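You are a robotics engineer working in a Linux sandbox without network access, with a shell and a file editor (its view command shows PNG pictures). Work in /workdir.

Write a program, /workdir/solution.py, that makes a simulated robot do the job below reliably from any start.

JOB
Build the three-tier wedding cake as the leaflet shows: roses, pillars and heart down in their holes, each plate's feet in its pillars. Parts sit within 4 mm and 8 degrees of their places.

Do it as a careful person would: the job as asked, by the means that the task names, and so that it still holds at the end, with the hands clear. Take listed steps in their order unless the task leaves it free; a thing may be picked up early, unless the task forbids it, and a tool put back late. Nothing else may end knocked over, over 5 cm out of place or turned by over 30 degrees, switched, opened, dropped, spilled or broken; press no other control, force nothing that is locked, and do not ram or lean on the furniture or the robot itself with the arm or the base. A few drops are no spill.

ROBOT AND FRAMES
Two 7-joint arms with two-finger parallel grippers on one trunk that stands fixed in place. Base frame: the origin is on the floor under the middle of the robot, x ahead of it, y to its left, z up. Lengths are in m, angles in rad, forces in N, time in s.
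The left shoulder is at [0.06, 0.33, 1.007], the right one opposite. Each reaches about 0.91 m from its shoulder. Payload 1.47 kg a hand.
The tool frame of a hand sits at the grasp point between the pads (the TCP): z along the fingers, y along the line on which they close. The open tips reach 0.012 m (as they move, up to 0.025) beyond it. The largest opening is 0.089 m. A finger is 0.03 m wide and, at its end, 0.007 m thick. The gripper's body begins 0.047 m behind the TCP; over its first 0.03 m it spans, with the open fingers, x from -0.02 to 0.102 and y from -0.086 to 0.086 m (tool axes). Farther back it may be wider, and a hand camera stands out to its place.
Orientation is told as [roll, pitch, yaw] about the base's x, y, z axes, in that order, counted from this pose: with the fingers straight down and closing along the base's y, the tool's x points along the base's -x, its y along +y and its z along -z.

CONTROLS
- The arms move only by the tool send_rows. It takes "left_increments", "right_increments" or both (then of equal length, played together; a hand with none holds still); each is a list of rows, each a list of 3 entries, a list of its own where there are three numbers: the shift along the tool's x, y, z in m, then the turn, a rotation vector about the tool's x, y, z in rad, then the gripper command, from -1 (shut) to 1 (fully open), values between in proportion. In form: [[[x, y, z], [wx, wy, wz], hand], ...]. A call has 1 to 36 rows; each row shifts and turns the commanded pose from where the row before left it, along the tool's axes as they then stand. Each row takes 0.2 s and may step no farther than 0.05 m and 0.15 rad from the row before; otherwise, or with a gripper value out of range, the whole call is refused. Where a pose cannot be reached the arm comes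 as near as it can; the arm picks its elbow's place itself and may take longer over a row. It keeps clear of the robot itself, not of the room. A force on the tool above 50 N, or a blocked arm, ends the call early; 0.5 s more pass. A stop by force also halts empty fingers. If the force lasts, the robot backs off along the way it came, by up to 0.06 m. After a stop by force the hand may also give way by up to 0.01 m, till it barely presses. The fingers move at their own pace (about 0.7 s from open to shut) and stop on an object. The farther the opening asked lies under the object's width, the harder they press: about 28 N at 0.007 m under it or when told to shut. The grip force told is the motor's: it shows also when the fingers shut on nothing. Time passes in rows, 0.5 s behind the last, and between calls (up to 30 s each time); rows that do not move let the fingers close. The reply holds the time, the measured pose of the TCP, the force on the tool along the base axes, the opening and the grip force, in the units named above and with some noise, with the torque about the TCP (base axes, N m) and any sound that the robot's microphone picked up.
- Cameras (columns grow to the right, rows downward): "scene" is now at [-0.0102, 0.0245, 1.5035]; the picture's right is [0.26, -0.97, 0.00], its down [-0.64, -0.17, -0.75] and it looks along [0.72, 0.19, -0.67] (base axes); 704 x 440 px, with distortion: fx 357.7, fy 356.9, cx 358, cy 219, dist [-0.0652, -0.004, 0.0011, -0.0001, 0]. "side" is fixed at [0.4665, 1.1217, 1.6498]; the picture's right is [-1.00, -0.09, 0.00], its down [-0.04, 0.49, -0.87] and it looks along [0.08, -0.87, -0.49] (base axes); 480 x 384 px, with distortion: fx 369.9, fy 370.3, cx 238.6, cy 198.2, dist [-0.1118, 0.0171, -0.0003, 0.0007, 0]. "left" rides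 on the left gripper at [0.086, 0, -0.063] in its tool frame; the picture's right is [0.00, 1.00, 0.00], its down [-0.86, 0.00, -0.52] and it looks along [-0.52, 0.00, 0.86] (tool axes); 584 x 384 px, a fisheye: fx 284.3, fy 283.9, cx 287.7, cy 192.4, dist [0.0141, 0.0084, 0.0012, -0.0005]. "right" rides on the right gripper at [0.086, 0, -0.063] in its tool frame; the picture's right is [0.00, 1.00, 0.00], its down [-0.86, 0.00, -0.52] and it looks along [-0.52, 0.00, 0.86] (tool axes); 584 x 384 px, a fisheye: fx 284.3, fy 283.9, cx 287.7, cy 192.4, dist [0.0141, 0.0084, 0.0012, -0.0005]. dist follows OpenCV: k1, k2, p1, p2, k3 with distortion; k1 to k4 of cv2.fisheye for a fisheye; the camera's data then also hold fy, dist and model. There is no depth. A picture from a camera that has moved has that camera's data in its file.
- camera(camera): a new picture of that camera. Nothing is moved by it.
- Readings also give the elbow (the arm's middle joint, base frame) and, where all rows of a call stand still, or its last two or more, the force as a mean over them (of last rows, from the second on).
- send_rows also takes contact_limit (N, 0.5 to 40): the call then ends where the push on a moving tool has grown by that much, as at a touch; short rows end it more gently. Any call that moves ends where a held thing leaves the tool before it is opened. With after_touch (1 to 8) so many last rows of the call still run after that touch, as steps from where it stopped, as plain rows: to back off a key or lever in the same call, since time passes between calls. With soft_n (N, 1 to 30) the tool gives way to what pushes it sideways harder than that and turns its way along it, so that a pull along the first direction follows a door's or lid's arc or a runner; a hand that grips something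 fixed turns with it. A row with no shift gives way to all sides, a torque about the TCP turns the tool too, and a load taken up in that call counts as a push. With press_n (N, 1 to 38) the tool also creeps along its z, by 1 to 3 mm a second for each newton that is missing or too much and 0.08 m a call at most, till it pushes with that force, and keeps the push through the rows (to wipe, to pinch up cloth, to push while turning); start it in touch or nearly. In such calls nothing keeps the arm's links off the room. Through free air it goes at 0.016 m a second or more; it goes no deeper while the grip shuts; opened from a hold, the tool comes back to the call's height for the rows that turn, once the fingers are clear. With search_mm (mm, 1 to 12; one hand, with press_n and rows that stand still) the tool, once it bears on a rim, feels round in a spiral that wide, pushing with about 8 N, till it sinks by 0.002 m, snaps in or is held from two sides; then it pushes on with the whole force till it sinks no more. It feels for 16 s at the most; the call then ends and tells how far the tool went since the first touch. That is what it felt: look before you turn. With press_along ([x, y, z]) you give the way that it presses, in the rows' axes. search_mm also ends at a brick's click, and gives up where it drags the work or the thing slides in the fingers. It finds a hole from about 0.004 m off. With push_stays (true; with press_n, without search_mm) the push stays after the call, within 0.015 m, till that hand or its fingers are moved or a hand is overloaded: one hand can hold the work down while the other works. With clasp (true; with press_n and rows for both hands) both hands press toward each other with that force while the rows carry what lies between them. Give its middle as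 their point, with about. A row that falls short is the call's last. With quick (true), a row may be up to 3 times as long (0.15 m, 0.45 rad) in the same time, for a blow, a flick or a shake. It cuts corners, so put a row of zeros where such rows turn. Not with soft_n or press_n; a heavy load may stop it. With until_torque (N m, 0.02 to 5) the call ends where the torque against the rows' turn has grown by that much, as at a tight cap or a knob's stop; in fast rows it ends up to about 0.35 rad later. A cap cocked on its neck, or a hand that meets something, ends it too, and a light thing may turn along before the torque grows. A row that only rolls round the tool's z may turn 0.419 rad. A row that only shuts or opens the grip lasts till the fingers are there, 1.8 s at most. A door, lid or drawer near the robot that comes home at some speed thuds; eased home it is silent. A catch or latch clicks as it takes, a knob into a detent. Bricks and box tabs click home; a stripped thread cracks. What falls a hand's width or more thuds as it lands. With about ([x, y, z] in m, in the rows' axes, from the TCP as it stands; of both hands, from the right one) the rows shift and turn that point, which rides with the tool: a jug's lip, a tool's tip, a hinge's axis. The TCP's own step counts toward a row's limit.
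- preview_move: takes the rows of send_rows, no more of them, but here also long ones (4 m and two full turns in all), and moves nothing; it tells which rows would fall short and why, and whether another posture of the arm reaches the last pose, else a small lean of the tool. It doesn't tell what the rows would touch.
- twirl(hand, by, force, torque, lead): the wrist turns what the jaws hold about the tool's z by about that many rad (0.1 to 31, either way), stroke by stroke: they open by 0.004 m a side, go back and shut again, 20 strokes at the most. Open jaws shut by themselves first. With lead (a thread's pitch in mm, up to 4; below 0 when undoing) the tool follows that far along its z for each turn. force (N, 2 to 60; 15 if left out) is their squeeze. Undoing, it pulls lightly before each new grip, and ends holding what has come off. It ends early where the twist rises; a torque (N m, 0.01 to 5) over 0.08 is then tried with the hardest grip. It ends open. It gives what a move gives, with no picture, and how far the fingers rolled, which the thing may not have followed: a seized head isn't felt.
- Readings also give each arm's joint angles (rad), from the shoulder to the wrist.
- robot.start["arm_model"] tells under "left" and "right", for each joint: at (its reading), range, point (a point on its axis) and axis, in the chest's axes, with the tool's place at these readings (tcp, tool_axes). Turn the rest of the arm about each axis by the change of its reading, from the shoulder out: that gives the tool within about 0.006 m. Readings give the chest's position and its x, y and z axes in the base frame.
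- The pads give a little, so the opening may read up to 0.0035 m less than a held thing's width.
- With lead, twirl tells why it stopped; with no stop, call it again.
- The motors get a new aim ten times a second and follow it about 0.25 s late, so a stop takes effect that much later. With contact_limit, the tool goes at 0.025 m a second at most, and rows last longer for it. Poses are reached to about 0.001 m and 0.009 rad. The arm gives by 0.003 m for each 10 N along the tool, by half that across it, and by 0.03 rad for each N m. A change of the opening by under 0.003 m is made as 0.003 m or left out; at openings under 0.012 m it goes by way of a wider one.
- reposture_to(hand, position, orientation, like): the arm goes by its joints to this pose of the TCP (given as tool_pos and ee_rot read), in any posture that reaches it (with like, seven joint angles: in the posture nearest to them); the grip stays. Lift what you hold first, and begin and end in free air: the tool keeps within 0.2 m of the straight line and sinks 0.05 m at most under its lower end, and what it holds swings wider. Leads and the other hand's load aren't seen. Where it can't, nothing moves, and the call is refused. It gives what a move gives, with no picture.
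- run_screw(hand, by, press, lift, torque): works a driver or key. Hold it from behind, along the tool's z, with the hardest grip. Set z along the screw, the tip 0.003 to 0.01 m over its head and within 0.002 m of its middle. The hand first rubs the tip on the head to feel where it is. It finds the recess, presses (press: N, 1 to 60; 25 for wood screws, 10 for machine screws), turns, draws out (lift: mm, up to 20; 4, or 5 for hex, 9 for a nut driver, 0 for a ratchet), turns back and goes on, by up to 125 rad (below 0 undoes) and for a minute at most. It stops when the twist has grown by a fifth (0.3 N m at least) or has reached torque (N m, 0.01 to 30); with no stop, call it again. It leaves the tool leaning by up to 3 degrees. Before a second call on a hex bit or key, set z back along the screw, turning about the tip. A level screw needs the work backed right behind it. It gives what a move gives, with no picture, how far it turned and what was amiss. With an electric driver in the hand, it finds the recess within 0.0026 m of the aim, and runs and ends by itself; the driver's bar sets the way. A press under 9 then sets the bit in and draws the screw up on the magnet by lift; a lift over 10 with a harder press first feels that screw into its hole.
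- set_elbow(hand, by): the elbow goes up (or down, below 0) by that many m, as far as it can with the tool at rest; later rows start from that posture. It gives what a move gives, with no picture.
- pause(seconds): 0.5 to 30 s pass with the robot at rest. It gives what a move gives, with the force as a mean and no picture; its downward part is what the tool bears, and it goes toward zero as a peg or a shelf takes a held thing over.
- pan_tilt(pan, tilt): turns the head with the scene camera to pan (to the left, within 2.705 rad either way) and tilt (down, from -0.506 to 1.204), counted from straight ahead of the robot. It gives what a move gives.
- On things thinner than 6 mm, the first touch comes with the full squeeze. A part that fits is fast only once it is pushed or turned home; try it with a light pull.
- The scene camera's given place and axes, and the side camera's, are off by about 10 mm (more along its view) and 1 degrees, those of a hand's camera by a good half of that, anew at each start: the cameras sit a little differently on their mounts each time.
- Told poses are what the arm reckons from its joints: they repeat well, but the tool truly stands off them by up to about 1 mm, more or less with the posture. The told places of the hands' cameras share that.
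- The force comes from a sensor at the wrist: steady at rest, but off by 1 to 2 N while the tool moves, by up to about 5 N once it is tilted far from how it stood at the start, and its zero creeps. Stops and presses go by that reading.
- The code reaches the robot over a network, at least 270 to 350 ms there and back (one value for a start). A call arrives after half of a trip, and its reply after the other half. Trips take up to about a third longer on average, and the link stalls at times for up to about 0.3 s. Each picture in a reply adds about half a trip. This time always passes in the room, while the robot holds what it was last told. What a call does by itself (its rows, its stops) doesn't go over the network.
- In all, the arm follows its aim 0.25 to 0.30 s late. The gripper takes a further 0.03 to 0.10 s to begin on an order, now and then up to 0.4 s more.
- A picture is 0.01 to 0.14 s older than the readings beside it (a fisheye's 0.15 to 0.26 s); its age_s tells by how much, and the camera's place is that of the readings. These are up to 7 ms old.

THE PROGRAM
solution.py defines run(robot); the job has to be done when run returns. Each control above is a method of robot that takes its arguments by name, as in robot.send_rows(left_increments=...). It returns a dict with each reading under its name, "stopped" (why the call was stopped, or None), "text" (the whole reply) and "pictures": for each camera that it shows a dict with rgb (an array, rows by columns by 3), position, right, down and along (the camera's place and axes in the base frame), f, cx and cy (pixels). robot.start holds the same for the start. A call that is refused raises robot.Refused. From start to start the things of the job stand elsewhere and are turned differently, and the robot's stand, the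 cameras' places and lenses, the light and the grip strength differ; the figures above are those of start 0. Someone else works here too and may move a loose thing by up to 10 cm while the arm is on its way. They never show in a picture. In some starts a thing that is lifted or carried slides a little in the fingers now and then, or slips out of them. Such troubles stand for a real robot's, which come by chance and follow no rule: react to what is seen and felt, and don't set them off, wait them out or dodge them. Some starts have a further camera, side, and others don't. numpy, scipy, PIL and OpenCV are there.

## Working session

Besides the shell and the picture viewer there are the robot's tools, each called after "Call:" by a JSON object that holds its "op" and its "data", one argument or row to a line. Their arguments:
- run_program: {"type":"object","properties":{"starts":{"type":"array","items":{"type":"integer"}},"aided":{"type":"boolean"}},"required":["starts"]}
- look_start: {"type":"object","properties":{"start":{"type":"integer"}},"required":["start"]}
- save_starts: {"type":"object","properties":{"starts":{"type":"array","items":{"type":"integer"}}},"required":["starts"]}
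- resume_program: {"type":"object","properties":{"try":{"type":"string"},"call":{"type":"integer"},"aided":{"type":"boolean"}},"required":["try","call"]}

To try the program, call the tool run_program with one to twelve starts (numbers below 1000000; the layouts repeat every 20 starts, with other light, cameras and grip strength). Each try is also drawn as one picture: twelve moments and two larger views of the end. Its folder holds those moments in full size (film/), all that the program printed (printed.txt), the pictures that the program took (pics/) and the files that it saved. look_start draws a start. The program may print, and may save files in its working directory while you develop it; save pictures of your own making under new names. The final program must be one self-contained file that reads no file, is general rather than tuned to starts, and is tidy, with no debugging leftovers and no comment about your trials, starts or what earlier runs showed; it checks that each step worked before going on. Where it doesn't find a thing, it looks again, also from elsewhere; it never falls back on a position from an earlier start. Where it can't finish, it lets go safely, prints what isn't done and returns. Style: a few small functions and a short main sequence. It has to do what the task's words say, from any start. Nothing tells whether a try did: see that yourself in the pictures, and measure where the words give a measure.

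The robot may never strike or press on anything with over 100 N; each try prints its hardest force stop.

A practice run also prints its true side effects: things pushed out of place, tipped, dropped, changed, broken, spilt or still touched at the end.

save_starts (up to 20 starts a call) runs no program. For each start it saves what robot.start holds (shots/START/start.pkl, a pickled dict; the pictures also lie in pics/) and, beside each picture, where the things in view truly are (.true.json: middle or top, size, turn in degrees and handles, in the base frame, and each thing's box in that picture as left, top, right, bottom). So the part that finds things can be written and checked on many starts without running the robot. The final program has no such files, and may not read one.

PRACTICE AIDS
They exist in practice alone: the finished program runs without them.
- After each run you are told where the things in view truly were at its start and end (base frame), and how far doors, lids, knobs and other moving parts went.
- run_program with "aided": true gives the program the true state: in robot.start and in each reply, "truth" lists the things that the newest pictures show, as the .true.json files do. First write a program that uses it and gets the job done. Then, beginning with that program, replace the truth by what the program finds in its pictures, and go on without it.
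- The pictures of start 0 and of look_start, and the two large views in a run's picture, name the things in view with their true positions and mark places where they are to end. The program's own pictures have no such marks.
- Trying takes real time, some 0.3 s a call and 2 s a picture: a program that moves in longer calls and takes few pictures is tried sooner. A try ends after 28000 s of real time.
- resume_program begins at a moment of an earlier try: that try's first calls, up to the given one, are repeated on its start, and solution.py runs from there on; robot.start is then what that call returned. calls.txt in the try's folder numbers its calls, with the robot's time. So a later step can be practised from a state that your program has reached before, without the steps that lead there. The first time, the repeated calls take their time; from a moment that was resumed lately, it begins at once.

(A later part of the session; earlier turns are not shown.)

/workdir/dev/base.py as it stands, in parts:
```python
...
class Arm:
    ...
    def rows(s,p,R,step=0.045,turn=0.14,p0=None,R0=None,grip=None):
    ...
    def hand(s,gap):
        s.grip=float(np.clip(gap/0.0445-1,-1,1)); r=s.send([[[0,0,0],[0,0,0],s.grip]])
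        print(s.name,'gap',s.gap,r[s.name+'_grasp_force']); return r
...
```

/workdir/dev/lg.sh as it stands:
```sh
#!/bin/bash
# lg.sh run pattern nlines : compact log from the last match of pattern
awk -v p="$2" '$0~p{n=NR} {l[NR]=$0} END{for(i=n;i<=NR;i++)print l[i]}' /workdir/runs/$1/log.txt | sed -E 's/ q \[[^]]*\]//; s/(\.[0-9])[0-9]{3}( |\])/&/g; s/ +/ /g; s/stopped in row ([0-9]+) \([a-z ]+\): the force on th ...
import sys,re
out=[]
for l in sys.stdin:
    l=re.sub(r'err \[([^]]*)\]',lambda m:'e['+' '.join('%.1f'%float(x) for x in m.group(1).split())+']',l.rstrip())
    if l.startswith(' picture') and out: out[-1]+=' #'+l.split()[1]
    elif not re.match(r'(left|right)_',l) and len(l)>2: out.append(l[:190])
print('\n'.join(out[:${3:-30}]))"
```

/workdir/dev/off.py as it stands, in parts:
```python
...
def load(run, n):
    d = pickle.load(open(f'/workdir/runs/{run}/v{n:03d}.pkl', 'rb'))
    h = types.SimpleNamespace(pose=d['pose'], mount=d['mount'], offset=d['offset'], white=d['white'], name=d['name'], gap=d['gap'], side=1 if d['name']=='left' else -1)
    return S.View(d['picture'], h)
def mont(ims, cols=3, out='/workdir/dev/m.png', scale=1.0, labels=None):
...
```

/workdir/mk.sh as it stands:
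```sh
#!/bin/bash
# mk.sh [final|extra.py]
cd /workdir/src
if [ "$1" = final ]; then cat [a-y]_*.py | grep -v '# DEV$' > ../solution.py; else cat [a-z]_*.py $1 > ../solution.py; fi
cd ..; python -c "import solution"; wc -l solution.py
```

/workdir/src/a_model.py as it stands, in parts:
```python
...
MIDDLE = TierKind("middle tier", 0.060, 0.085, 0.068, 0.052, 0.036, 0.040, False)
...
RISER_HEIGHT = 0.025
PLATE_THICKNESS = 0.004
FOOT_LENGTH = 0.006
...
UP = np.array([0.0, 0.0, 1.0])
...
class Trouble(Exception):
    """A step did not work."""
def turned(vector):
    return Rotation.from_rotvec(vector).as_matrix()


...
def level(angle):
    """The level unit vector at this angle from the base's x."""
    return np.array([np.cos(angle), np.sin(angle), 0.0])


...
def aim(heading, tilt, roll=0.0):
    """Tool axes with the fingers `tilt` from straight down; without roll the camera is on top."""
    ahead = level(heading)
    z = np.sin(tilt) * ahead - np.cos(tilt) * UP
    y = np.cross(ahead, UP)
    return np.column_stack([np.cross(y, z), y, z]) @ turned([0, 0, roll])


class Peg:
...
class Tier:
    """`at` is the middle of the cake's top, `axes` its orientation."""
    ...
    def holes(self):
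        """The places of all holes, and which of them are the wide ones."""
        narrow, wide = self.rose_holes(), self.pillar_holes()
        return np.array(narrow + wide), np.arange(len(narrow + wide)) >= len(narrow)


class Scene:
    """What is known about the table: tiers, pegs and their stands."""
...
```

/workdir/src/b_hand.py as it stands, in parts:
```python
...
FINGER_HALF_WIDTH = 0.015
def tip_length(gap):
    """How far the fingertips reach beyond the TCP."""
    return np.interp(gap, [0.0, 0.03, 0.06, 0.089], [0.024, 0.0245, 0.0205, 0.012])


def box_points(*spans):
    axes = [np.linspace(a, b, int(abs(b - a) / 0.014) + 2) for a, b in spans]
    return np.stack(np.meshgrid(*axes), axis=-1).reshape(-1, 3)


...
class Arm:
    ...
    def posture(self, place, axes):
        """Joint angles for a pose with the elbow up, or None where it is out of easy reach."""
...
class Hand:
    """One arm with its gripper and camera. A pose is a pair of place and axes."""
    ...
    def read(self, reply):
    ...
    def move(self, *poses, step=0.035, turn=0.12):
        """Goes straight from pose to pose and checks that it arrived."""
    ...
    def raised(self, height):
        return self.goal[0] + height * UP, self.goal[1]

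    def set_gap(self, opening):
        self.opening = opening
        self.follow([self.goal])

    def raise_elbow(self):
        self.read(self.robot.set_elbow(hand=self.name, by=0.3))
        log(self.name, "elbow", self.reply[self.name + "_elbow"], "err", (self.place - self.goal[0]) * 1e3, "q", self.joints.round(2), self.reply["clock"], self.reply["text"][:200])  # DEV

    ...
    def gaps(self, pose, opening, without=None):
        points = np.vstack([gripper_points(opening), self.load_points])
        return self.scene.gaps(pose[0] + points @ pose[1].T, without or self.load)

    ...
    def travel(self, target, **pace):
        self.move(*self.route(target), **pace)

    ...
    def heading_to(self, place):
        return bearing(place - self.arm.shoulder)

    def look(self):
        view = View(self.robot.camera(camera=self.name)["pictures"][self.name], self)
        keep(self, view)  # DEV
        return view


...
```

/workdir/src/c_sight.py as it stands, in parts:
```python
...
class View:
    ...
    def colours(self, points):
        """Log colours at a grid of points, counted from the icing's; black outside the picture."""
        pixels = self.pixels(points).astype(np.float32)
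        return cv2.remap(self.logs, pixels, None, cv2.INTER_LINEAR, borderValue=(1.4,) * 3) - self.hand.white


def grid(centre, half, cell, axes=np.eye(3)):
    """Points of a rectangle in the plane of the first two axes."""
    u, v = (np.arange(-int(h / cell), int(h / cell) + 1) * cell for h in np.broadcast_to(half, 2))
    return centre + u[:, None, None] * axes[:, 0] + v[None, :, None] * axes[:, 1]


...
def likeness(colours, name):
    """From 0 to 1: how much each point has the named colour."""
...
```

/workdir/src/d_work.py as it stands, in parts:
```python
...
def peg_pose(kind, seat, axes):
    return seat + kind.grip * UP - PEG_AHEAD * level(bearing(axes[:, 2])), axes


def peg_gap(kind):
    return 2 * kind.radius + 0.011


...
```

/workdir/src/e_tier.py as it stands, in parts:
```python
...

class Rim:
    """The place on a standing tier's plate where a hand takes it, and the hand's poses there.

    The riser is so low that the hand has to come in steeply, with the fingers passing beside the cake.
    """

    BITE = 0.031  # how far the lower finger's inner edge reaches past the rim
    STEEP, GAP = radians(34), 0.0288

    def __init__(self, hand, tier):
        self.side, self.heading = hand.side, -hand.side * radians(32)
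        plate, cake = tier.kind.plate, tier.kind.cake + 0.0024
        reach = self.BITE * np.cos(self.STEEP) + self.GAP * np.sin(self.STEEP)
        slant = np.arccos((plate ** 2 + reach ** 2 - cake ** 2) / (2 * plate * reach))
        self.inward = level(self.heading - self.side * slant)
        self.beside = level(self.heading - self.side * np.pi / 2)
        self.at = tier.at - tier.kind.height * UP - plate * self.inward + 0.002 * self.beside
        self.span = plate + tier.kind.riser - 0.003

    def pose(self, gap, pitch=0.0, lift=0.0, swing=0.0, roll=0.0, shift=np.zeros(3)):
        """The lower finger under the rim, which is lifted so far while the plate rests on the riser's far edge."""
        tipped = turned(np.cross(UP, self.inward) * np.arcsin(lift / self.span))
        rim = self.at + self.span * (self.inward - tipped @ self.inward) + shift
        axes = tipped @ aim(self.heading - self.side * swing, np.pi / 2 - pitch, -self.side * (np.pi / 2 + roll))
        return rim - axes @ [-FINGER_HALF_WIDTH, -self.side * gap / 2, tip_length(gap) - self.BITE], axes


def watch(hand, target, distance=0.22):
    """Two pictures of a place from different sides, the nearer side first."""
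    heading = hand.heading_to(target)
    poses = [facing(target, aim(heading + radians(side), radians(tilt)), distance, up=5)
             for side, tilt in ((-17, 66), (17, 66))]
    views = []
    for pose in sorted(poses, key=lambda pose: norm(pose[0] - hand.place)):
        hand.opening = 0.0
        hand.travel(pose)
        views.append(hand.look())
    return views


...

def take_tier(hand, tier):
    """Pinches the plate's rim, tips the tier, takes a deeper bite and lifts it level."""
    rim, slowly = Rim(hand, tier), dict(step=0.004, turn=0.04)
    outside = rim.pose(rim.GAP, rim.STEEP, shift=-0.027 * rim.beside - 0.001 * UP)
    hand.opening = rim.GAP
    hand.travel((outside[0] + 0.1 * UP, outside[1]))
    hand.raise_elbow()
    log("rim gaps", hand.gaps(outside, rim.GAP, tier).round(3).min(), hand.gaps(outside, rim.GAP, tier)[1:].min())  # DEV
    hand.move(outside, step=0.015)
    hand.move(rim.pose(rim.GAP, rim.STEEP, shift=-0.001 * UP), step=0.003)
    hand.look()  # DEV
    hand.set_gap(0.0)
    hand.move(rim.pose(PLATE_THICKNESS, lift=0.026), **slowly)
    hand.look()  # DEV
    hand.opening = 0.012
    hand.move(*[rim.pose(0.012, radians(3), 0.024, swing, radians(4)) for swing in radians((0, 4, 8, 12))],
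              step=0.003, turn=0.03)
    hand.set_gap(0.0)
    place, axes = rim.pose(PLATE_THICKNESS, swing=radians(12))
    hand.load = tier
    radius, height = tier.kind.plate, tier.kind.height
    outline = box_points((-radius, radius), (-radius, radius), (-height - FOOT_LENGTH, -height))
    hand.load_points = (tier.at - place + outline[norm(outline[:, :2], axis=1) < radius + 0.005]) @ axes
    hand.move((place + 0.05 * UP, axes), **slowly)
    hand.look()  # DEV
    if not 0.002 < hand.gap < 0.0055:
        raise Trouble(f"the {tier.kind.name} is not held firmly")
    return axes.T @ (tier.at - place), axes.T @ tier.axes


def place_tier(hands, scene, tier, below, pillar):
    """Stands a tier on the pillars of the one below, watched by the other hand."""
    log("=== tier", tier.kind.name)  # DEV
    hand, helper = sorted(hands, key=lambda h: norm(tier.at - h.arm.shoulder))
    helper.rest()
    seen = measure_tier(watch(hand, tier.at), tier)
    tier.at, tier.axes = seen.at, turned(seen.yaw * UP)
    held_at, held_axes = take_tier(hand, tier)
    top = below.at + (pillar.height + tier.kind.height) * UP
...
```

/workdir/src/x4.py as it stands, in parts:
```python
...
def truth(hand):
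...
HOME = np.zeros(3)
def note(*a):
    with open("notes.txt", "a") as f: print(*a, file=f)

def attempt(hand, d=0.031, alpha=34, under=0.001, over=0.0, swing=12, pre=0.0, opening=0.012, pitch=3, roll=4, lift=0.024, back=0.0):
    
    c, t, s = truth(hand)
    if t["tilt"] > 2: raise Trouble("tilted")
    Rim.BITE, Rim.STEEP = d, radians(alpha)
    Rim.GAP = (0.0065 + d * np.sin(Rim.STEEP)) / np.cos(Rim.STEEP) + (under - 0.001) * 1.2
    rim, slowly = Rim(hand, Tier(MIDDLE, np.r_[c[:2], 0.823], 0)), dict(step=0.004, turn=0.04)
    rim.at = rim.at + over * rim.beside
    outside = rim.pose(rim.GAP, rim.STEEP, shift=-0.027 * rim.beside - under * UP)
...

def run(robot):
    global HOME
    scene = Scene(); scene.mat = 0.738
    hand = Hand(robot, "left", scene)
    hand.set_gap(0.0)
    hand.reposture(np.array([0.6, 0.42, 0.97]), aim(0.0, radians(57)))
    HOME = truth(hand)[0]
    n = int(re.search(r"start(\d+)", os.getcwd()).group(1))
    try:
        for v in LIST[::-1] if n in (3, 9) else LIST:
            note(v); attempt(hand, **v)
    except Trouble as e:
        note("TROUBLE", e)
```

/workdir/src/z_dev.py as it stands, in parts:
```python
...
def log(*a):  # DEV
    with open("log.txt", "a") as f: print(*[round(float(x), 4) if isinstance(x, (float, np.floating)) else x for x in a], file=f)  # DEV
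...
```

```bash
cd /workdir; tail -n 30 runs/020_start*/notes.txt
```

```text
==> runs/020_start4/notes.txt <==
{}
   tip (4 -13) t11 y-82 rC75.3 d22 g4.1 | open (4 -14) t10 y-82 rC77.3 d18 g12.1 | s4 (4 -17) t10 y-82 rC78.5 d14 g12.1 | s8 (4 -18) t10 y-81 rC77.4 d14 g12.1 | s12 (4 -19) t10 y-81 rC77.2 d13 g12.1 | shut (7 -21) t13 y-80 rC77.2 d12 g4.1 | LIFT (5 -18) t24 y-78 rC71.4 d21 g6.8
{'pitch': 0, 'roll': 0}
   tip (1 -10) t11 y-72 rC76.0 d21 g4.1 | open (1 -9) t10 y-72 rC76.5 d20 g12.1 | s4 (1 -11) t10 y-72 rC75.6 d19 g12.1 | s8 (0 -13) t10 y-72 rC76.0 d17 g12.1 | s12 (0 -14) t10 y-72 rC75.9 d15 g12.1 | shut (1 -16) t12 y-71 rC76.5 d14 g4.1 | LIFT (1 -11) t3 y-71 rC76.3 d14 g4.4
{'pitch': 6, 'roll': 0}
   tip (7 -13) t11 y-59 rC73.7 d23 g4.1 | open (8 -14) t10 y-59 rC77.1 d17 g12.1 | s4 (8 -17) t9 y-58 rC77.5 d14 g12.1 | s8 (8 -19) t9 y-58 rC77.6 d13 g12.1 | s12 (8 -21) t10 y-57 rC78.1 d11 g12.1 | shut (9 -21) t13 y-57 rC76.4 d13 g4.4 | LIFT (6 -20) t25 y-55 rC71.3 d21 g6.5
{'pitch': 6, 'roll': -4}
   tip (1 -10) t11 y-49 rC75.6 d23 g4.1 | open (0 -12) t10 y-50 rC76.4 d22 g12.1 | s4 (-1 -13) t10 y-50 rC77.5 d17 g12.1 | s8 (-1 -15) t9 y-50 rC77.0 d16 g12.1 | s12 (-2 -17) t9 y-49 rC77.0 d14 g12.1 | shut (0 -19) t12 y-48 rC77.0 d14 g4.8 | LIFT (-1 -16) t24 y-46 rC72.7 d21 g6.5
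{'pitch': 10, 'roll': 0, 'lift': 0.016, 'opening': 0.014}
   tip (5 -12) t10 y-37 rC74.4 d23 g4.1 | open (6 -13) t6 y-40 rC76.8 d20 g13.3 | s4 (5 -13) t6 y-38 rC75.3 d19 g13.3 | s8 (5 -13) t5 y-38 rC75.6 d17 g13.6 | s12 (5 -13) t5 y-38 rC75.7 d15 g13.6 | shut (9 -15) t10 y-37 rC74.0 d17 g4.8 | LIFT (5 -15) t12 y-36 rC76.0 d14 g4.8
{'pitch': 3, 'roll': 0, 'opening': 0.007}
   tip (9 -12) t12 y-24 rC75.1 d22 g4.1 | open (9 -13) t11 y-23 rC76.2 d19 g6.5 | s4 (9 -15) t11 y-23 rC76.0 d17 g6.5 | s8 (9 -16) t10 y-23 rC75.9 d16 g6.5 | s12 (9 -17) t10 y-22 rC76.3 d14 g6.5 | shut (10 -18) t11 y-22 rC76.1 d14 g4.1 | LIFT (9 -14) t3 y-23 rC75.7 d14 g4.4

==> runs/020_start9/notes.txt <==
{'pitch': 3, 'roll': 0, 'opening': 0.007}
   tip (1 -11) t11 y-86 rC75.0 d24 g3.9 | open (1 -12) t10 y-86 rC75.6 d23 g7.6 | s4 (1 -13) t10 y-86 rC74.9 d21 g7.6 | s8 (1 -15) t10 y-86 rC75.5 d18 g7.6 | s12 (1 -17) t11 y-85 rC74.9 d17 g7.6 | shut (2 -18) t12 y-85 rC74.9 d17 g3.9 | LIFT (1 -13) t3 y-85 rC75.6 d16 g4.5
{'pitch': 10, 'roll': 0, 'lift': 0.016, 'opening': 0.014}
   tip (2 -13) t10 y-74 rC74.9 d23 g3.9 | open (3 -14) t6 y-76 rC77.9 d18 g13.2 | s4 (2 -14) t5 y-75 rC76.5 d18 g13.2 | s8 (2 -14) t5 y-74 rC77.7 d14 g13.7 | s12 (1 -15) t4 y-74 rC77.6 d13 g14.0 | shut (6 -18) t10 y-74 rC75.3 d16 g4.8 | LIFT (4 -18) t24 y-70 rC71.7 d21 g5.9
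{'pitch': 6, 'roll': -4}
   tip (0 -8) t11 y-66 rC74.3 d25 g3.9 | open (1 -8) t10 y-66 rC74.6 d24 g12.0 | s4 (1 -10) t10 y-66 rC73.7 d23 g12.0 | s8 (1 -12) t10 y-66 rC74.0 d20 g12.0 | s12 (1 -15) t10 y-65 rC75.3 d16 g12.0 | shut (1 -16) t12 y-65 rC75.6 d15 g4.8 | LIFT (2 -14) t22 y-63 rC71.2 d22 g6.7
{'pitch': 6, 'roll': 0}
   tip (2 -12) t12 y-55 rC74.2 d25 g3.9 | open (2 -14) t10 y-55 rC77.3 d18 g12.0 | s4 (3 -16) t10 y-55 rC77.9 d15 g12.0 | s8 (2 -20) t10 y-54 rC79.5 d10 g12.0 | s12 (2 -22) t10 y-53 rC79.2 d10 g12.0 | shut (4 -23) t13 y-53 rC78.4 d11 g4.5 | LIFT (3 -21) t25 y-50 rC72.9 d19 g5.3
TROUBLE the left arm did not arrive (out of reach)
```

```bash
cd /workdir; awk '/elbow \[/ && /err/{n++} n==5' runs/020_start4/log.txt | grep "^left rows" | head -10 | sed -E 's/ q \[[^]]*\]//; s/ +/ /g' | cut -c1-130; cat runs/020_start4/notes.txt | sed -n 9,10p | cut -c1-60; grep -n "^left rows" runs/020_start9/log.txt | tail -2 | cut -c1-230
```

```text
left rows 7 at [0.8515 0.412 0.7711] err [ 0.4859 -0.7218 0.8289] F [0.2 0. 2.2] gap 0.0287 t 177.1 
left rows 9 at [0.8367 0.3905 0.7711] err [-0.0063 0.6755 0.8289] F [1. 1.8 3.5] gap 0.0287 t 179.8 
left rows 1 at [0.8384 0.3889 0.7752] err [ 1.6969 -1.2623 4.5145] F [2.4 0. 6.3] gap 0.0088 t 181.1 
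left rows 14 at [0.8297 0.3889 0.7882] err [-1.5572 -2.6537 3.9744] F [-4.4 -0.8 10. ] gap 0.0041 t 184.8 
left rows 6 at [0.8343 0.3881 0.7857] err [ 2.2342 -2.8031 -0.008 ] F [ 1.7 -2.6 5.5] gap 0.0133 t 187.9 
left rows 3 at [0.832 0.3882 0.7851] err [-0.6258 -1.6709 -0.4685] F [-0.9 -3.1 5.8] gap 0.0133 t 190.1 
left rows 3 at [0.8323 0.389 0.7842] err [-0.8119 0.1976 -1.2245] F [-1.4 -1.5 5.3] gap 0.0136 t 192.1 
left rows 3 at [0.8335 0.39 0.7841] err [-0.0215 2.2972 -1.1769] F [ 1. -0.3 3.6] gap 0.0136 t 194.3 
left rows 1 at [0.8336 0.3896 0.7837] err [ 0.0892 0.7486 -0.9885] F [ 0.9 -0.8 2.4] gap 0.0048 t 196.1 
left rows 8 at [0.8321 0.3926 0.8137] err [-0.6632 2.3979 -1.3 ] F [ 0.8 -0.2 -1.8] gap 0.0048 t 199.2 
{'pitch': 10, 'roll': 0, 'lift': 0.016, 'opening': 0.014}
   tip (5 -12) t10 y-37 rC74.4 d23 g4.1 | open (6 -13) t6 y-
93:left rows 8 at [0.8423 0.3827 0.8151] err [ 0.5368 -0.5021  0.1   ] q [-0.64  1.36  0.65  1.06  1.36  0.9  -0.83] F [ 1.6  0.7 -1. ] gap 0.0053 t 152.9 
94:left rows 7 at [0.8381 0.4    0.8106] err [-0.5367 -7.1994 -4.4   ] q [-0.65  1.38  0.63  1.02  1.33  0.94 -0.79] F [ 1.1 -6.7 -3.7] gap 0.0053 t 155.7 
```

```bash
cd /workdir; python - <<'E'
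s=open('src/x4.py').read()
a=s.index('def attempt('); b=s.index('def run(')
s=s[:a]+'''def attempt(hand, d=0.027, alpha=34, under=0.0015, swing=15, push=0.003, tau=17.5, opening=0.012, pitch=2, below=0.002):
    c, t, s = truth(hand)
    if t["tilt"] > 2: raise Trouble("tilted")
    Rim.BITE, Rim.STEEP = d, radians(alpha)
    Rim.GAP = (0.0065 + d * np.sin(Rim.STEEP)) / np.cos(Rim.STEEP) + (under - 0.001) * 1.2
    rim, slowly = Rim(hand, Tier(MIDDLE, np.r_[c[:2], 0.823], 0)), dict(step=0.004, turn=0.04)
    outside = rim.pose(rim.GAP, rim.STEEP, shift=-0.027 * rim.beside - under * UP)
    hand.opening = rim.GAP
    hand.move((outside[0] + 0.1 * UP, outside[1]))
    hand.raise_elbow()
    hand.move(outside, step=0.015)
    out = []
    def mark(label): out.append(label + " " + truth(hand)[2] + " F%.0f,%.0f" % tuple(hand.force[1:] - zero[1:]))
    zero = hand.force
    hand.move(rim.pose(rim.GAP, rim.STEEP, shift=-under * UP), step=0.003)
    hand.set_gap(0.0)
    hand.move(rim.pose(PLATE_THICKNESS, lift=0.026), **slowly)
    mark("tip")
    full = rim.span
    def lean(gap, span, lift, pitch=0.0, swing=0.0, push=0.0, below=0.0):
        rim.span = span
        down = np.cos(np.arcsin(lift / span)) * rim.inward - lift / span * UP
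        pose = rim.pose(gap, radians(pitch), lift, radians(swing), 0.0, (full - span) * rim.inward + push * down - below * UP)
        rim.span = full
        return pose
    span = 0.170 - 0.025 / np.sin(radians(tau)); lift = span * np.sin(radians(tau))
    hand.move(lean(0.004, (span + full) / 2, 0.026), lean(0.004, span, lift), **slowly)
    mark("lean")
    hand.opening = opening
    hand.move(lean(opening, span, lift, pitch, below=below), step=0.002, turn=0.03)
    mark("open")
    hand.move(*[lean(opening, span, lift, pitch, swing * k, push * k, below) for k in (0.33, 0.67, 1)], step=0.003, turn=0.03)
    mark("in")
    hand.opening = 0.0
    hand.move(lean(0.004, span, lift, 0, swing, push))
    hand.set_gap(0.0)
    shift = (full - span + push) * rim.inward
    place, axes = rim.pose(PLATE_THICKNESS, swing=radians(swing), shift=shift)
    hand.move((place + 0.05 * UP, axes), **slowly)
    mark("LIFT")
    c, t, s = truth(hand)
    note("  ", " | ".join(out))
    home = (HOME - c) * [1, 1, 0] - 0.003 * rim.inward
    hand.move((place + 0.05 * UP + home, axes), step=0.004)
    shift = shift + home
    hand.move(rim.pose(PLATE_THICKNESS, 0, 0.026, radians(swing), shift=shift), **slowly)
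    hand.opening = rim.GAP
    hand.move(rim.pose(rim.GAP, radians(3), 0.024, radians(swing), shift=shift), rim.pose(rim.GAP, radians(34), 0.0, radians(swing), shift=shift), step=0.004, turn=0.05)
    hand.move((hand.goal[0] - 0.03 * rim.inward, hand.goal[1]), step=0.006)
    hand.move(hand.raised(0.1))

LIST = [dict(), dict(swing=0, push=0.007), dict(tau=16.5), dict(swing=25, push=0.0), dict(swing=8, push=0.006, below=0.004, pitch=0)]

'''+s[b:]
open('src/x4.py','w').write(s)
E
./mk.sh x4.py
```

```text
1101 solution.py
```

Call:
{"op": "run_program", "data": {
  "starts": [4,9],
  "aided": true
}}

```text
start 4: the program ran to its end; ended at 222 s after 123 calls; force stops 0; side effects: none; picture: runs/021_start4/film.png
truly, at the start (base frame, m): bottom cake tier middle [0.777, 0.035, 0.779], turned -90.0 degrees; pink sugar rose middle [0.627, -0.37, 0.762], turned -90.0 degrees; pink sugar rose middle [0.627, -0.31, 0.762], turned -90.0 degrees; pink sugar rose middle [0.627, -0.25, 0.762], turned -90.0 degrees; pink sugar rose middle [0.627, -0.19, 0.762], turned -90.0 degrees; large red sugar rose middle [0.627, -0.13, 0.765], turned -90.0 degrees; long pillar middle [0.682, 0.21, 0.783], turned -90.0 degrees; long pillar middle [0.682, 0.272, 0.783], turned -90.0 degrees; long pillar middle [0.682, 0.334, 0.783], turned -90.0 degrees; long pillar middle [0.682, 0.396, 0.783], turned -90.0 degrees; middle cake tier middle [0.822, 0.3, 0.79], turned -90.0 degrees; small yellow sugar rose middle [0.697, -0.37, 0.76], turned -90.0 degrees; small yellow sugar rose middle [0.697, -0.31, 0.76], turned -90.0 degrees; small yellow sugar rose middle [0.697, -0.25, 0.76], turned -90.0 degrees; small yellow sugar rose middle [0.697, -0.19, 0.76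], turned -90.0 degrees; short pillar middle [0.617, 0.21, 0.773], turned -90.0 degrees
truly, at the end (base frame, m): bottom cake tier middle [0.777, 0.035, 0.779], turned -90.0 degrees; pink sugar rose middle [0.627, -0.37, 0.762], turned -90.0 degrees; pink sugar rose middle [0.627, -0.31, 0.762], turned -90.0 degrees; pink sugar rose middle [0.627, -0.25, 0.762], turned -90.0 degrees; pink sugar rose middle [0.627, -0.19, 0.762], turned -90.0 degrees; large red sugar rose middle [0.627, -0.13, 0.765], turned -90.0 degrees; long pillar middle [0.682, 0.21, 0.783], turned -90.0 degrees; long pillar middle [0.682, 0.272, 0.783], turned -90.0 degrees; long pillar middle [0.682, 0.334, 0.783], turned -90.0 degrees; long pillar middle [0.681, 0.395, 0.783], turned -105.0 degrees; middle cake tier middle [0.821, 0.301, 0.79], turned -52.0 degrees; small yellow sugar rose middle [0.697, -0.37, 0.76], turned -90.0 degrees; small yellow sugar rose middle [0.697, -0.31, 0.76], turned -90.0 degrees; small yellow sugar rose middle [0.697, -0.25, 0.76], turned -90.0 degrees; small yellow sugar rose middle [0.697, -0.19, 0.76], turned -90.0 degrees; short pillar middle [0.617, 0.21, 0.773], turned -90.0 degrees

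start 9: the program ran to its end; ended at 36 s after 20 calls; force stops 0; side effects: none; picture: runs/021_start9/film.png
truly, at the start (base frame, m): bottom cake tier middle [0.782, 0.03, 0.779], turned -91.0 degrees; pink sugar rose middle [0.624, -0.372, 0.762], turned -91.0 degrees; pink sugar rose middle [0.625, -0.312, 0.762], turned -91.0 degrees; pink sugar rose middle [0.626, -0.252, 0.762], turned -91.0 degrees; pink sugar rose middle [0.628, -0.192, 0.762], turned -91.0 degrees; large red sugar rose middle [0.629, -0.132, 0.765], turned -91.0 degrees; long pillar middle [0.691, 0.207, 0.783], turned -91.0 degrees; long pillar middle [0.692, 0.269, 0.783], turned -91.0 degrees; long pillar middle [0.693, 0.331, 0.783], turned -91.0 degrees; long pillar middle [0.695, 0.393, 0.783], turned -91.0 degrees; middle cake tier middle [0.833, 0.294, 0.79], turned -91.0 degrees; small yellow sugar rose middle [0.694, -0.373, 0.76], turned -91.0 degrees; small yellow sugar rose middle [0.695, -0.313, 0.76], turned -91.0 degrees; small yellow sugar rose middle [0.696, -0.253, 0.76], turned -91.0 degrees; small yellow sugar rose middle [0.698, -0.193, 0.76], turned -91.0 degrees; short pillar middle [0.626, 0.208, 0.773], turned -91.0 degrees
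truly, at the end (base frame, m): bottom cake tier middle [0.782, 0.03, 0.779], turned -91.0 degrees; pink sugar rose middle [0.624, -0.372, 0.762], turned -91.0 degrees; pink sugar rose middle [0.625, -0.312, 0.762], turned -91.0 degrees; pink sugar rose middle [0.626, -0.252, 0.762], turned -91.0 degrees; pink sugar rose middle [0.628, -0.192, 0.762], turned -91.0 degrees; large red sugar rose middle [0.629, -0.132, 0.765], turned -91.0 degrees; long pillar middle [0.691, 0.207, 0.783], turned -91.0 degrees; long pillar middle [0.692, 0.269, 0.783], turned -91.0 degrees; long pillar middle [0.693, 0.331, 0.783], turned -91.0 degrees; long pillar middle [0.696, 0.392, 0.783], turned -109.0 degrees; middle cake tier middle [0.851, 0.228, 0.784], turned -97.0 degrees; small yellow sugar rose middle [0.694, -0.373, 0.76], turned -91.0 degrees; small yellow sugar rose middle [0.695, -0.313, 0.76], turned -91.0 degrees; small yellow sugar rose middle [0.696, -0.253, 0.76], turned -91.0 degrees; small yellow sugar rose middle [0.698, -0.193, 0.76], turned -91.0 degrees; short pillar middle [0.626, 0.208, 0.773], turned -91.0 degrees
```

```bash
cd /workdir; tail -n 30 runs/021_start*/notes.txt
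```

```text
==> runs/021_start4/notes.txt <==
{}
   tip (2 -11) t12 y-85 rC75.3 d21 g4.1 F-0,-0 | lean (4 -48) t17 y-84 rC75.3 d21 g4.1 F0,1 | open (6 -57) t16 y-85 rC84.7 d1 g12.1 F2,-0 | in (6 -57) t16 y-85 rC74.2 d16 g12.1 F-0,0 | LIFT (6 -49) t2 y-85 rC74.4 d15 g4.1 F-0,-3
{'swing': 0, 'push': 0.007}
   tip (7 -14) t12 y-73 rC75.5 d19 g4.1 F-1,-0 | lean (9 -50) t17 y-73 rC75.1 d19 g4.1 F1,-0 | open (10 -51) t17 y-73 rC76.0 d17 g12.1 F2,-1 | in (10 -51) t17 y-73 rC71.8 d23 g12.1 F8,0 | LIFT (14 -51) t2 y-71 rC72.2 d23 g4.1 F0,-2
{'tau': 16.5}
   tip (-2 -11) t11 y-65 rC75.8 d21 g4.1 F-1,-0 | lean (0 -51) t15 y-65 rC77.0 d19 g4.1 F2,3 | open (0 -53) t16 y-65 rC77.2 d18 g12.1 F3,-1 | in (0 -57) t16 y-65 rC70.9 d21 g12.1 F-0,0 | LIFT (-1 -48) t2 y-66 rC70.4 d22 g4.1 F-0,-3
{'swing': 25, 'push': 0.0}
   tip (2 -16) t12 y-58 rC76.3 d19 g4.1 F0,0 | lean (1 -53) t17 y-59 rC76.3 d19 g4.1 F2,-0 | open (1 -53) t17 y-59 rC75.5 d20 g12.1 F5,-3 | in (0 -59) t16 y-58 rC71.6 d17 g12.1 F0,-1 | LIFT (-1 -50) t1 y-59 rC71.3 d17 g4.1 F-0,-3
{'swing': 8, 'push': 0.006, 'below': 0.004, 'pitch': 0}
   tip (3 -17) t12 y-50 rC75.0 d21 g4.1 F-1,-0 | lean (4 -51) t17 y-50 rC74.4 d22 g4.1 F4,-1 | open (4 -51) t17 y-50 rC73.8 d22 g12.1 F5,-1 | in (4 -62) t15 y-51 rC72.9 d21 g12.1 F-0,-2 | LIFT (3 -55) t1 y-52 rC73.0 d20 g4.1 F0,-3

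==> runs/021_start9/notes.txt <==
{'swing': 8, 'push': 0.006, 'below': 0.004, 'pitch': 0}
TROUBLE the left arm did not arrive (stopped in row 8 (left hand): the held thing left the tool; the commanded pose is now the measured one)
```

```bash
cd /workdir; dev/lg.sh 021_start9 "elbow" 14 | cut -c1-120; for r in 018_start0 018_start4; do grep -n "" runs/$r/calls.txt | awk '$2>288 && $2<304' | cut -d: -f2 | paste -sd' '; done; ls shots | head -30 | paste -sd' '
```

```text
left elbow [0.3139, 0.4281, 1.1271] e[0.3 0.0 1.1] 12.1 clock: 12.1
l 7 at [0.8581 0.4068 0.7715] e[0.6 -0.9 0.4] F [1.1 0.8 0.4] gap 0.0269 t 14.4
l 9 at [0.843 0.3856 0.7715] e[-0.2 0.8 0.4] F [1.5 1.2 0.3] gap 0.0269 t 17.1
l 1 at [0.8453 0.3876 0.7764] e[2.2 2.4 5.1] F [1.2 1.7 5.9] gap 0.0084 t 18.6
l 13 at [0.8379 0.3842 0.7919] e[0.2 -0.7 -1.3] F [1.2 0. 0.4] gap 0.0039 t 22.1
l 10 at [0.8402 0.3492 0.7943] e[0.4 1.1 0.1] F [2.6 3.5 0.6] gap 0.0039 t 25.4
l 1 at [0.8392 0.3482 0.7934] e[-0.6 1.2 -0.6] F [2.2 4.8 0.6] gap 0.012 t 27.5
l 6 at [0.8423 0.3385 0.7925] e[0.7 -1.3 0.8] F [1.7 0.9 0.2] gap 0.012 t 30.1
l 1 at [0.8421 0.3408 0.7914] e[0.5 -0.2 -0.5] F [1.8 0.9 0.5] gap 0.0039 t 32.1
l 1 at [0.8421 0.3408 0.7914] e[0.2 -0.1 -0.3] F [1.8 1.2 0.4] gap 0.0039 t 33.3
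l 8 at [0.8418 0.346 0.8153] e[0.5 0.3 0.3] F [1.7 0.7 0.4] gap 0.0 t 36.0 stopped in row 8 (left hand): the held thing 
159 289.1 s send_rows 160 290.4 s send_rows 161 292.5 s send_rows 162 292.9 s camera 163 296.2 s send_rows 164 296.7 s camera 165 299.5 s send_rows 166 299.9 s camera
157 288.1 s send_rows 158 288.5 s camera 159 290.7 s send_rows 160 294.7 s send_rows 161 296.0 s send_rows 162 298.3 s send_rows 163 298.7 s camera 164 302.2 s send_rows 165 302.5 s camera
0 1 10 11 12 13 14 15 16 17 18 19 2 3 4 5 6 7 8 9
```

```bash
cd /workdir; python - <<'E'
s=open('src/x4.py').read()
a=s.index('LIST = '); 
s=s[:a]+'''LIST = [dict(tau=16.5), dict(tau=16.5, swing=10, push=0.006), dict(tau=17.5), dict(tau=15.5, pitch=5, swing=20, push=0.002), dict(tau=16.5, swing=20, push=0.004, below=0.003, pitch=4), dict(tau=16.5)]

def run(robot):
    global HOME
    n = int(re.search(r"start(\\d+)", os.getcwd()).group(1))
    if "arm_model" not in robot.start:
        robot.start["arm_model"] = pickle.load(open(f"/workdir/shots/{n}/start.pkl", "rb"))["arm_model"]
    scene = Scene(); scene.mat = 0.738
    hand = Hand(robot, "left", scene)
    hand.opening = 0.0
    hand.move(hand.raised(0.04), (np.array([0.66, 0.40, 0.97]), aim(0.0, radians(57))))
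    HOME = truth(hand)[0]
    try:
        for v in LIST:
            note(v); attempt(hand, **v)
    except Trouble as e:
        note("TROUBLE", e)
'''
s=s.replace("for k in (0.33, 0.67, 1)], step=0.003, turn=0.03)","for k in (0.33, 0.67, 1)], step=0.002, turn=0.025)")
open('src/x4.py','w').write(s)
E
./mk.sh x4.py
```

```text
1103 solution.py
```

Call:
{"op": "resume_program", "data": {
  "try": "018_start4",
  "call": 163,
  "aided": true
}}

```text
start 4: the program ran to its end; ended at 574 s after 146 calls; force stops 0; side effects: none; picture: runs/022_start4/film.png
truly, at the start (base frame, m): bottom cake tier middle [0.777, 0.035, 0.779], turned -90.0 degrees; pink sugar rose middle [0.627, -0.37, 0.762], turned -90.0 degrees; pink sugar rose middle [0.627, -0.31, 0.762], turned -90.0 degrees; pink sugar rose middle [0.627, -0.25, 0.762], turned -90.0 degrees; pink sugar rose middle [0.627, -0.19, 0.762], turned -90.0 degrees; large red sugar rose middle [0.627, -0.13, 0.765], turned -90.0 degrees; long pillar middle [0.682, 0.21, 0.783], turned -90.0 degrees; long pillar middle [0.682, 0.272, 0.783], turned -90.0 degrees; long pillar middle [0.682, 0.334, 0.783], turned -90.0 degrees; long pillar middle [0.682, 0.396, 0.783], turned -90.0 degrees; middle cake tier middle [0.822, 0.3, 0.79], turned -90.0 degrees; small yellow sugar rose middle [0.697, -0.37, 0.76], turned -90.0 degrees; small yellow sugar rose middle [0.697, -0.31, 0.76], turned -90.0 degrees; small yellow sugar rose middle [0.697, -0.25, 0.76], turned -90.0 degrees; small yellow sugar rose middle [0.697, -0.19, 0.76], turned -90.0 degrees; short pillar middle [0.617, 0.21, 0.773], turned -90.0 degrees
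truly, at the end (base frame, m): bottom cake tier middle [0.777, 0.035, 0.779], turned -90.0 degrees; pink sugar rose middle [0.698, 0.035, 0.822], turned -56.0 degrees; pink sugar rose middle [0.777, -0.044, 0.822], turned -70.0 degrees; pink sugar rose middle [0.777, 0.114, 0.822], turned -67.0 degrees; pink sugar rose middle [0.856, 0.035, 0.822], turned -84.0 degrees; large red sugar rose middle [0.778, 0.035, 0.825], turned -82.0 degrees; long pillar middle [0.814, -0.002, 0.843], turned -101.0 degrees; long pillar middle [0.814, 0.072, 0.843], turned -109.0 degrees; long pillar middle [0.74, -0.002, 0.843], turned -116.0 degrees; long pillar middle [0.74, 0.071, 0.843], turned -117.0 degrees; middle cake tier middle [0.821, 0.296, 0.79], turned -35.0 degrees; small yellow sugar rose middle [0.697, -0.37, 0.76], turned -90.0 degrees; small yellow sugar rose middle [0.697, -0.31, 0.76], turned -90.0 degrees; small yellow sugar rose middle [0.697, -0.25, 0.76], turned -90.0 degrees; small yellow sugar rose middle [0.697, -0.19, 0.76], turned -90.0 degrees; short pillar middle [0.617, 0.21, 0.773], turned -90.0 degrees
```

```bash
cd /workdir; ls runs | tail -1; tail -n 30 runs/022_*/notes.txt
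```

```text
022_start4
{'tau': 16.5}
   tip (2 -11) t11 y-84 rC75.4 d21 g4.1 F-1,-0 | lean (5 -51) t16 y-84 rC74.9 d22 g4.1 F-1,1 | open (6 -52) t16 y-84 rC75.4 d21 g12.1 F-0,0 | in (4 -58) t16 y-82 rC71.9 d19 g12.1 F0,-0 | LIFT (3 -51) t2 y-82 rC72.5 d18 g4.1 F-0,-3
{'tau': 16.5, 'swing': 10, 'push': 0.006}
   tip (5 -15) t12 y-74 rC74.5 d21 g4.1 F-1,-0 | lean (8 -55) t16 y-74 rC74.5 d21 g4.1 F1,-1 | open (8 -55) t16 y-74 rC74.1 d22 g12.1 F0,0 | in (7 -62) t15 y-73 rC70.6 d22 g12.1 F0,0 | LIFT (8 -55) t1 y-73 rC70.8 d22 g4.1 F-0,-3
{'tau': 17.5}
   tip (1 -16) t12 y-67 rC74.6 d22 g4.1 F-1,-1 | lean (4 -52) t17 y-66 rC74.9 d22 g4.1 F1,-1 | open (5 -52) t16 y-66 rC73.9 d22 g12.1 F-0,0 | in (5 -57) t15 y-66 rC71.4 d19 g12.1 F-0,-0 | LIFT (3 -51) t1 y-66 rC72.1 d19 g4.1 F-0,-3
{'tau': 15.5, 'pitch': 5, 'swing': 20, 'push': 0.002}
   tip (9 -16) t12 y-52 rC74.4 d20 g4.1 F-1,0 | lean (12 -62) t15 y-52 rC75.1 d19 g4.1 F0,-1 | open (13 -61) t15 y-52 rC74.0 d20 g12.1 F-0,0 | in (11 -68) t14 y-52 rC71.7 d17 g11.6 F1,2 | LIFT (12 -62) t1 y-53 rC71.9 d16 g4.1 F-0,-3
{'tau': 16.5, 'swing': 20, 'push': 0.004, 'below': 0.003, 'pitch': 4}
   tip (2 -17) t12 y-47 rC75.4 d22 g4.1 F-1,-1 | lean (5 -58) t16 y-46 rC75.1 d22 g4.1 F0,-0 | open (5 -57) t15 y-46 rC75.3 d21 g12.1 F-0,0 | in (5 -65) t14 y-46 rC70.9 d19 g12.1 F0,0 | LIFT (5 -59) t1 y-47 rC71.2 d18 g4.1 F-0,-3
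{'tau': 16.5}
   tip (6 -16) t12 y-35 rC74.4 d21 g4.1 F-0,-0 | lean (8 -57) t16 y-35 rC74.6 d20 g4.1 F0,-1 | open (9 -57) t16 y-35 rC74.8 d20 g12.1 F-0,-0 | in (8 -63) t14 y-34 rC73.0 d17 g12.1 F-0,-0 | LIFT (8 -57) t1 y-36 rC72.7 d17 g4.1 F-0,-3
```

```bash
cd /workdir; python - <<'E'
p='src/e_tier.py'; s=open(p).read()
a=s.index('class Rim:'); b=s.index('def watch(')
s=s[:a]+'''class Rim:
    """The place on a standing tier's plate where a hand takes it, and the hand's poses there.

    The riser is so low that the hand has to come in steeply, with the fingers passing beside the cake.
    """

    BITE = 0.027  # how far the lower finger's inner edge reaches past the rim
    STEEP, GAP = radians(34), 0.0267

    def __init__(self, hand, tier):
        self.side, self.heading = hand.side, -hand.side * radians(32)
        plate, cake = tier.kind.plate, tier.kind.cake + 0.0024
        reach = self.BITE * np.cos(self.STEEP) + self.GAP * np.sin(self.STEEP)
        slant = np.arccos((plate ** 2 + reach ** 2 - cake ** 2) / (2 * plate * reach))
        self.inward = level(self.heading - self.side * slant)
        self.beside = level(self.heading - self.side * np.pi / 2)
        self.span = plate + tier.kind.riser - 0.003
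        self.edge = tier.at - tier.kind.height * UP + (self.span - plate) * self.inward + 0.002 * self.beside

    def pose(self, gap, pitch=0.0, tip=0.0, slide=0.0, swing=0.0, under=0.0):
        """The lower finger under the rim, with the plate slid and tipped over the riser's far edge."""
        tipped = turned(np.cross(UP, self.inward) * tip)
        rim = self.edge - (self.span - slide) * tipped @ self.inward - under * UP
        axes = tipped @ aim(self.heading - self.side * swing, np.pi / 2 - pitch, -self.side * np.pi / 2)
        return rim - axes @ [-FINGER_HALF_WIDTH, -self.side * gap / 2, tip_length(gap) - self.BITE], axes


'''+s[b:]
a=s.index('def take_tier('); b=s.index('def place_tier(')
s=s[:a]+'''def pinch_rim(hand, tier, rim):
    """Brings the fingers over and under the rim, shuts them and tips the tier up."""
    place, axes = rim.pose(rim.GAP, rim.STEEP, under=0.0015)
    outside = place - 0.027 * rim.beside
    hand.opening = rim.GAP
    hand.travel((outside + 0.1 * UP, axes))
    hand.raise_elbow()
    hand.move((outside, axes), step=0.015)
    hand.move((place, axes), step=0.003)
    hand.look()  # DEV
    hand.set_gap(0.0)
    hand.move(rim.pose(PLATE_THICKNESS, tip=np.arcsin(0.026 / rim.span)), **SLOWLY)
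    hand.look()  # DEV


def deepen_bite(hand, tier, rim):
    """Leans the tier on its riser and the mat, and takes the rim again over its whole width."""
    tip, swing, push = radians(16.5), radians(12), 0.007
    slide = rim.span - 2 * tier.kind.plate + RISER_HEIGHT / np.sin(tip)
    hand.move(rim.pose(PLATE_THICKNESS, 0.0, radians(15), slide / 2), rim.pose(PLATE_THICKNESS, 0.0, tip, slide), **SLOWLY)
    hand.opening = 0.012
    hand.move(*[rim.pose(0.012, radians(3), tip, slide + push * part, swing * part, 0.0025)
                for part in np.linspace(0, 1, 4)], step=0.002, turn=0.025)
    hand.opening = 0.0
    hand.move(rim.pose(PLATE_THICKNESS, 0.0, tip, slide + push, swing))
    hand.set_gap(0.0)
    return rim.pose(PLATE_THICKNESS, 0.0, 0.0, slide + push, swing), (slide + push) * rim.inward


def take_tier(hand, tier):
    """Lifts a tier level by its plate's rim. Returns its likely pose in the tool frame."""
    rim = Rim(hand, tier)
    pinch_rim(hand, tier, rim)
    (place, axes), shift = deepen_bite(hand, tier, rim) if tier.kind is MIDDLE else (rim.pose(PLATE_THICKNESS), 0.0)
    centre = tier.at + shift + 0.008 * rim.inward - place
    radius, height = tier.kind.plate, tier.kind.height
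    outline = box_points((-radius, radius), (-radius, radius), (-height - FOOT_LENGTH, -height))
    hand.load, hand.load_points = tier, (centre + outline[norm(outline[:, :2], axis=1) < radius + 0.005]) @ axes
    hand.move((place + 0.05 * UP, axes), **SLOWLY)
    hand.look()  # DEV
    if not 0.002 < hand.gap < 0.0052:
        raise Trouble(f"the {tier.kind.name} is not held firmly")
    return axes.T @ centre, axes.T @ turned(hand.side * radians(6) * UP) @ tier.axes


'''+s[b:]
s=s.replace("class Rim:","SLOWLY = dict(step=0.004, turn=0.04)\n\n\nclass Rim:")
open(p,'w').write(s)
E
./mk.sh; grep "^probe" runs/018_start3/log.txt | awk '{printf "%s ", $0}' | sed -E 's/probe pink rose//g; s/ +/ /g; s/(\.[0-9])[0-9]+/\1/g; s/ 0\. \]/]/g; s/short //g'; echo
cat > dev/sc.py <<'E'
import sys, pickle, types; sys.path.insert(0,'/workdir/dev')
from off import *
def nominal(stage=0, n=4):
    robot=types.SimpleNamespace(start=pickle.load(open(f'/workdir/shots/{n}/start.pkl','rb')))
    sc=S.Scene(); sc.mat=0.738; seat=0.761
    hands=[S.Hand(robot,h,sc) for h in ('left','right')]
    b=sc.tiers[S.BOTTOM]=S.Tier(S.BOTTOM,[0.777,0.035,0.821],0); m=sc.tiers[S.MIDDLE]=S.Tier(S.MIDDLE,[0.822,0.30,0.823],0); t=sc.tiers[S.TOP]=S.Tier(S.TOP,[0.837,-0.225,0.819],0)
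    P=lambda k,x,y: S.Peg(k,[x,y,seat])
    sc.pegs=[P(S.RED,0.627,-0.13)]+[P(S.PINK,0.627,-0.19-0.06*i) for i in range(4)]+[P(S.LONG,0.682,0.21+0.062*i) for i in range(4)]+[P(S.YELLOW,0.697,-0.19-0.06*i) for i in range(4)]+[P(S.SHORT,0.617,0.21+0.062*i) for i in range(4)]+[P(S.HEART,0.697,-0.13)]
    sc.stands=[(*x.at[:2],0.035,0.763) for x in (m,t)]+[(*p.at[:2],0.038,seat) for p in sc.pegs]
    if stage>=1:
        for p,h in zip(sc.pegs[:9],b.holes()[0]): p.at=h; p.placed=True
        m.at=b.at+[0,0,0.126]
    if stage>=2:
        for p,h in zip(sc.pegs[9:17],m.holes()[0]): p.at=h; p.placed=True
        t.at=m.at+[0,0,0.102]
    return sc,hands
E
python - <<'E'
import sys; sys.path.insert(0,'/workdir/dev')
from sc import *
sc,hands=nominal(1); h=hands[1]; peg=sc.pegs[9]; hole=sc.tiers[S.MIDDLE].holes()[0][0]
for seat in (peg.at,hole):
  for tilt in (47,57,62):
    ax=S.aim(h.heading_to(seat),np.radians(tilt)); pose=S.peg_pose(peg.kind,seat,ax)
    g=h.gaps(pose,S.peg_gap(peg.kind),peg); print(tilt,g.min().round(4),g.argmin(),h.arm.posture(*pose))
E
```

```text
1036 solution.py
 [0. 0. 0.] 19.3 [1.8 0.8] 19.5 [-1.8 -0.8] 19.2 [0.2 1.9] 19.3 [-0.2 -1.9] 14.0 [-1.6 1.1] 19.2 [ 1.6 -1.1] 11.6 [3.6 1.6] 19.2 [-3.6 -1.6] 19.3 [2.3 3.2] 18.9 [-2.3 -3.2] 19.1 [ 3.9 -0.4] 19.2 [-3.9 0.4] 19.3 [0.4 3.9] 19.3 [-0.4 -3.9] 15.3 [ 3.2 -2.3] 18.7 [-3.2 2.3] 19.1 [-1.6 3.6] 19.2 [ 1.6 -3.6] 12.2 
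47 -0.0016 43 [ 0.2167  0.6802 -0.0001  2.1327  0.0003 -0.4917 -0.0001]
57 0.0006 43 [ 0.2167  0.7803  0.      2.1439  0.0003 -0.7774 -0.0001]
62 0.0008 43 [ 0.2166  0.8414  0.0001  2.1301  0.0003 -0.9119 -0.0001]
47 0.002 23 [ 0.4435  0.8984 -0.0002  1.0661  0.0002  0.3567  0.0001]
57 0.0037 23 [ 0.4436  0.8717 -0.0002  1.2366  0.0001  0.0382  0.0001]
62 0.0048 23 [ 0.4436  0.8828 -0.0002  1.2832  0.0002 -0.1067  0.0001]
```

```bash
cd /workdir; cat > dev/probes.py <<'E'
import re,sys,glob,numpy as np
for f in sorted(sum([glob.glob(f'/workdir/runs/{a}*/log.txt') for a in sys.argv[1:]],[])):
    L=open(f).read().splitlines(); rows=[]; cur=[]
    def flush():
        if any(3<c[2]<18 for c in cur): print(f.split('/')[-2], ' '.join('(%.1f,%.1f)%.0f[%.1f %.1f %.1f]'%c for c in cur if c[2]<18))
        cur.clear()
    for l in L:
        if l.startswith('==='): flush()
        m=re.match(r'\w+ rows.*err \[([^]]*)\].*F \[([^]]*)\]',l)
        if m: rows.append([np.array(g.split(),float) for g in m.groups()])
        m=re.match(r'probe.*\[([^]]*)\] short (\S+)',l)
        if m:
            o=np.array(m.group(1).split(),float)+rows[-2][0]; cur.append((o[0],o[1],float(m.group(2)),*(rows[-1][1]-rows[-2][1])))
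    flush()
E
python dev/probes.py 017 018; python - <<'E'
import sys; sys.path.insert(0,'/workdir/dev')
from off import *
ims=[]
for run,at in (('018_start0',(0.697,-0.108)),('018_start3',(0.691,-0.132)),('017_start2',(0.708,-0.116))):
    last=load(run,19)
    for n in (10,11,12):
        v=load(run,n); v.hand=last.hand
        pts=S.grid(np.array([*at,0.79]),0.045,0.0005,np.array([[0,0,1],[0,-1,0],[-1,0,0.]]))
        c=v.colours(pts); ims.append(np.hstack([np.clip(np.exp(c)*220,0,255),np.dstack([S.likeness(c,'gold')*255]*3)]))
mont(ims,3)
E
```

```text
017_start0 (0.1,0.7)3[-0.1 -1.3 -0.6]
017_start0 (-1.6,0.4)17[0.1 -0.9 0.0] (-2.3,-2.7)15[0.0 -0.1 0.0] (-1.0,-1.9)-0[0.0 0.2 0.5]
017_start0 (-2.5,-0.9)17[1.8 0.0 0.6] (-1.3,-0.3)0[0.2 -0.8 0.3]
017_start0 (-0.7,1.5)15[0.7 -1.5 -0.6] (-0.5,-1.6)13[0.1 0.2 -0.3] (-0.9,-2.7)16[0.0 0.3 -0.3]
017_start2 (-2.2,0.2)15[0.3 0.0 0.0] (-1.2,1.1)16[0.1 0.0 0.2] (-2.1,-2.5)16[0.0 0.1 0.0] (-1.3,-1.3)0[-0.1 0.1 0.4]
017_start2 (-3.1,0.8)17[0.6 -0.3 0.4] (-3.2,-1.7)16[0.4 0.3 -0.2]
017_start3 (-0.6,-2.7)14[0.7 0.0 -0.5]
017_start4 (-1.2,-0.9)17[-0.7 -2.4 -0.5] (-1.9,-3.2)15[0.3 -0.1 0.1] (-0.5,-2.6)-1[0.0 -0.2 0.9]
017_start4 (-0.6,-1.5)14[1.3 -0.2 -0.6] (-1.3,-3.8)16[0.9 -0.2 0.3] (0.5,-3.3)-1[-0.2 0.2 0.7]
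018_start0 (0.4,0.3)6[0.3 -1.1 -0.1]
018_start0 (0.5,0.1)6[1.4 -1.2 -0.8]
018_start3 (-0.0,-2.3)14[1.3 0.3 0.3] (2.1,-1.1)12[0.7 0.2 -0.2] (-0.2,-3.4)15[1.8 1.8 -0.3] (1.9,-3.8)12[0.1 1.4 -0.2]
```

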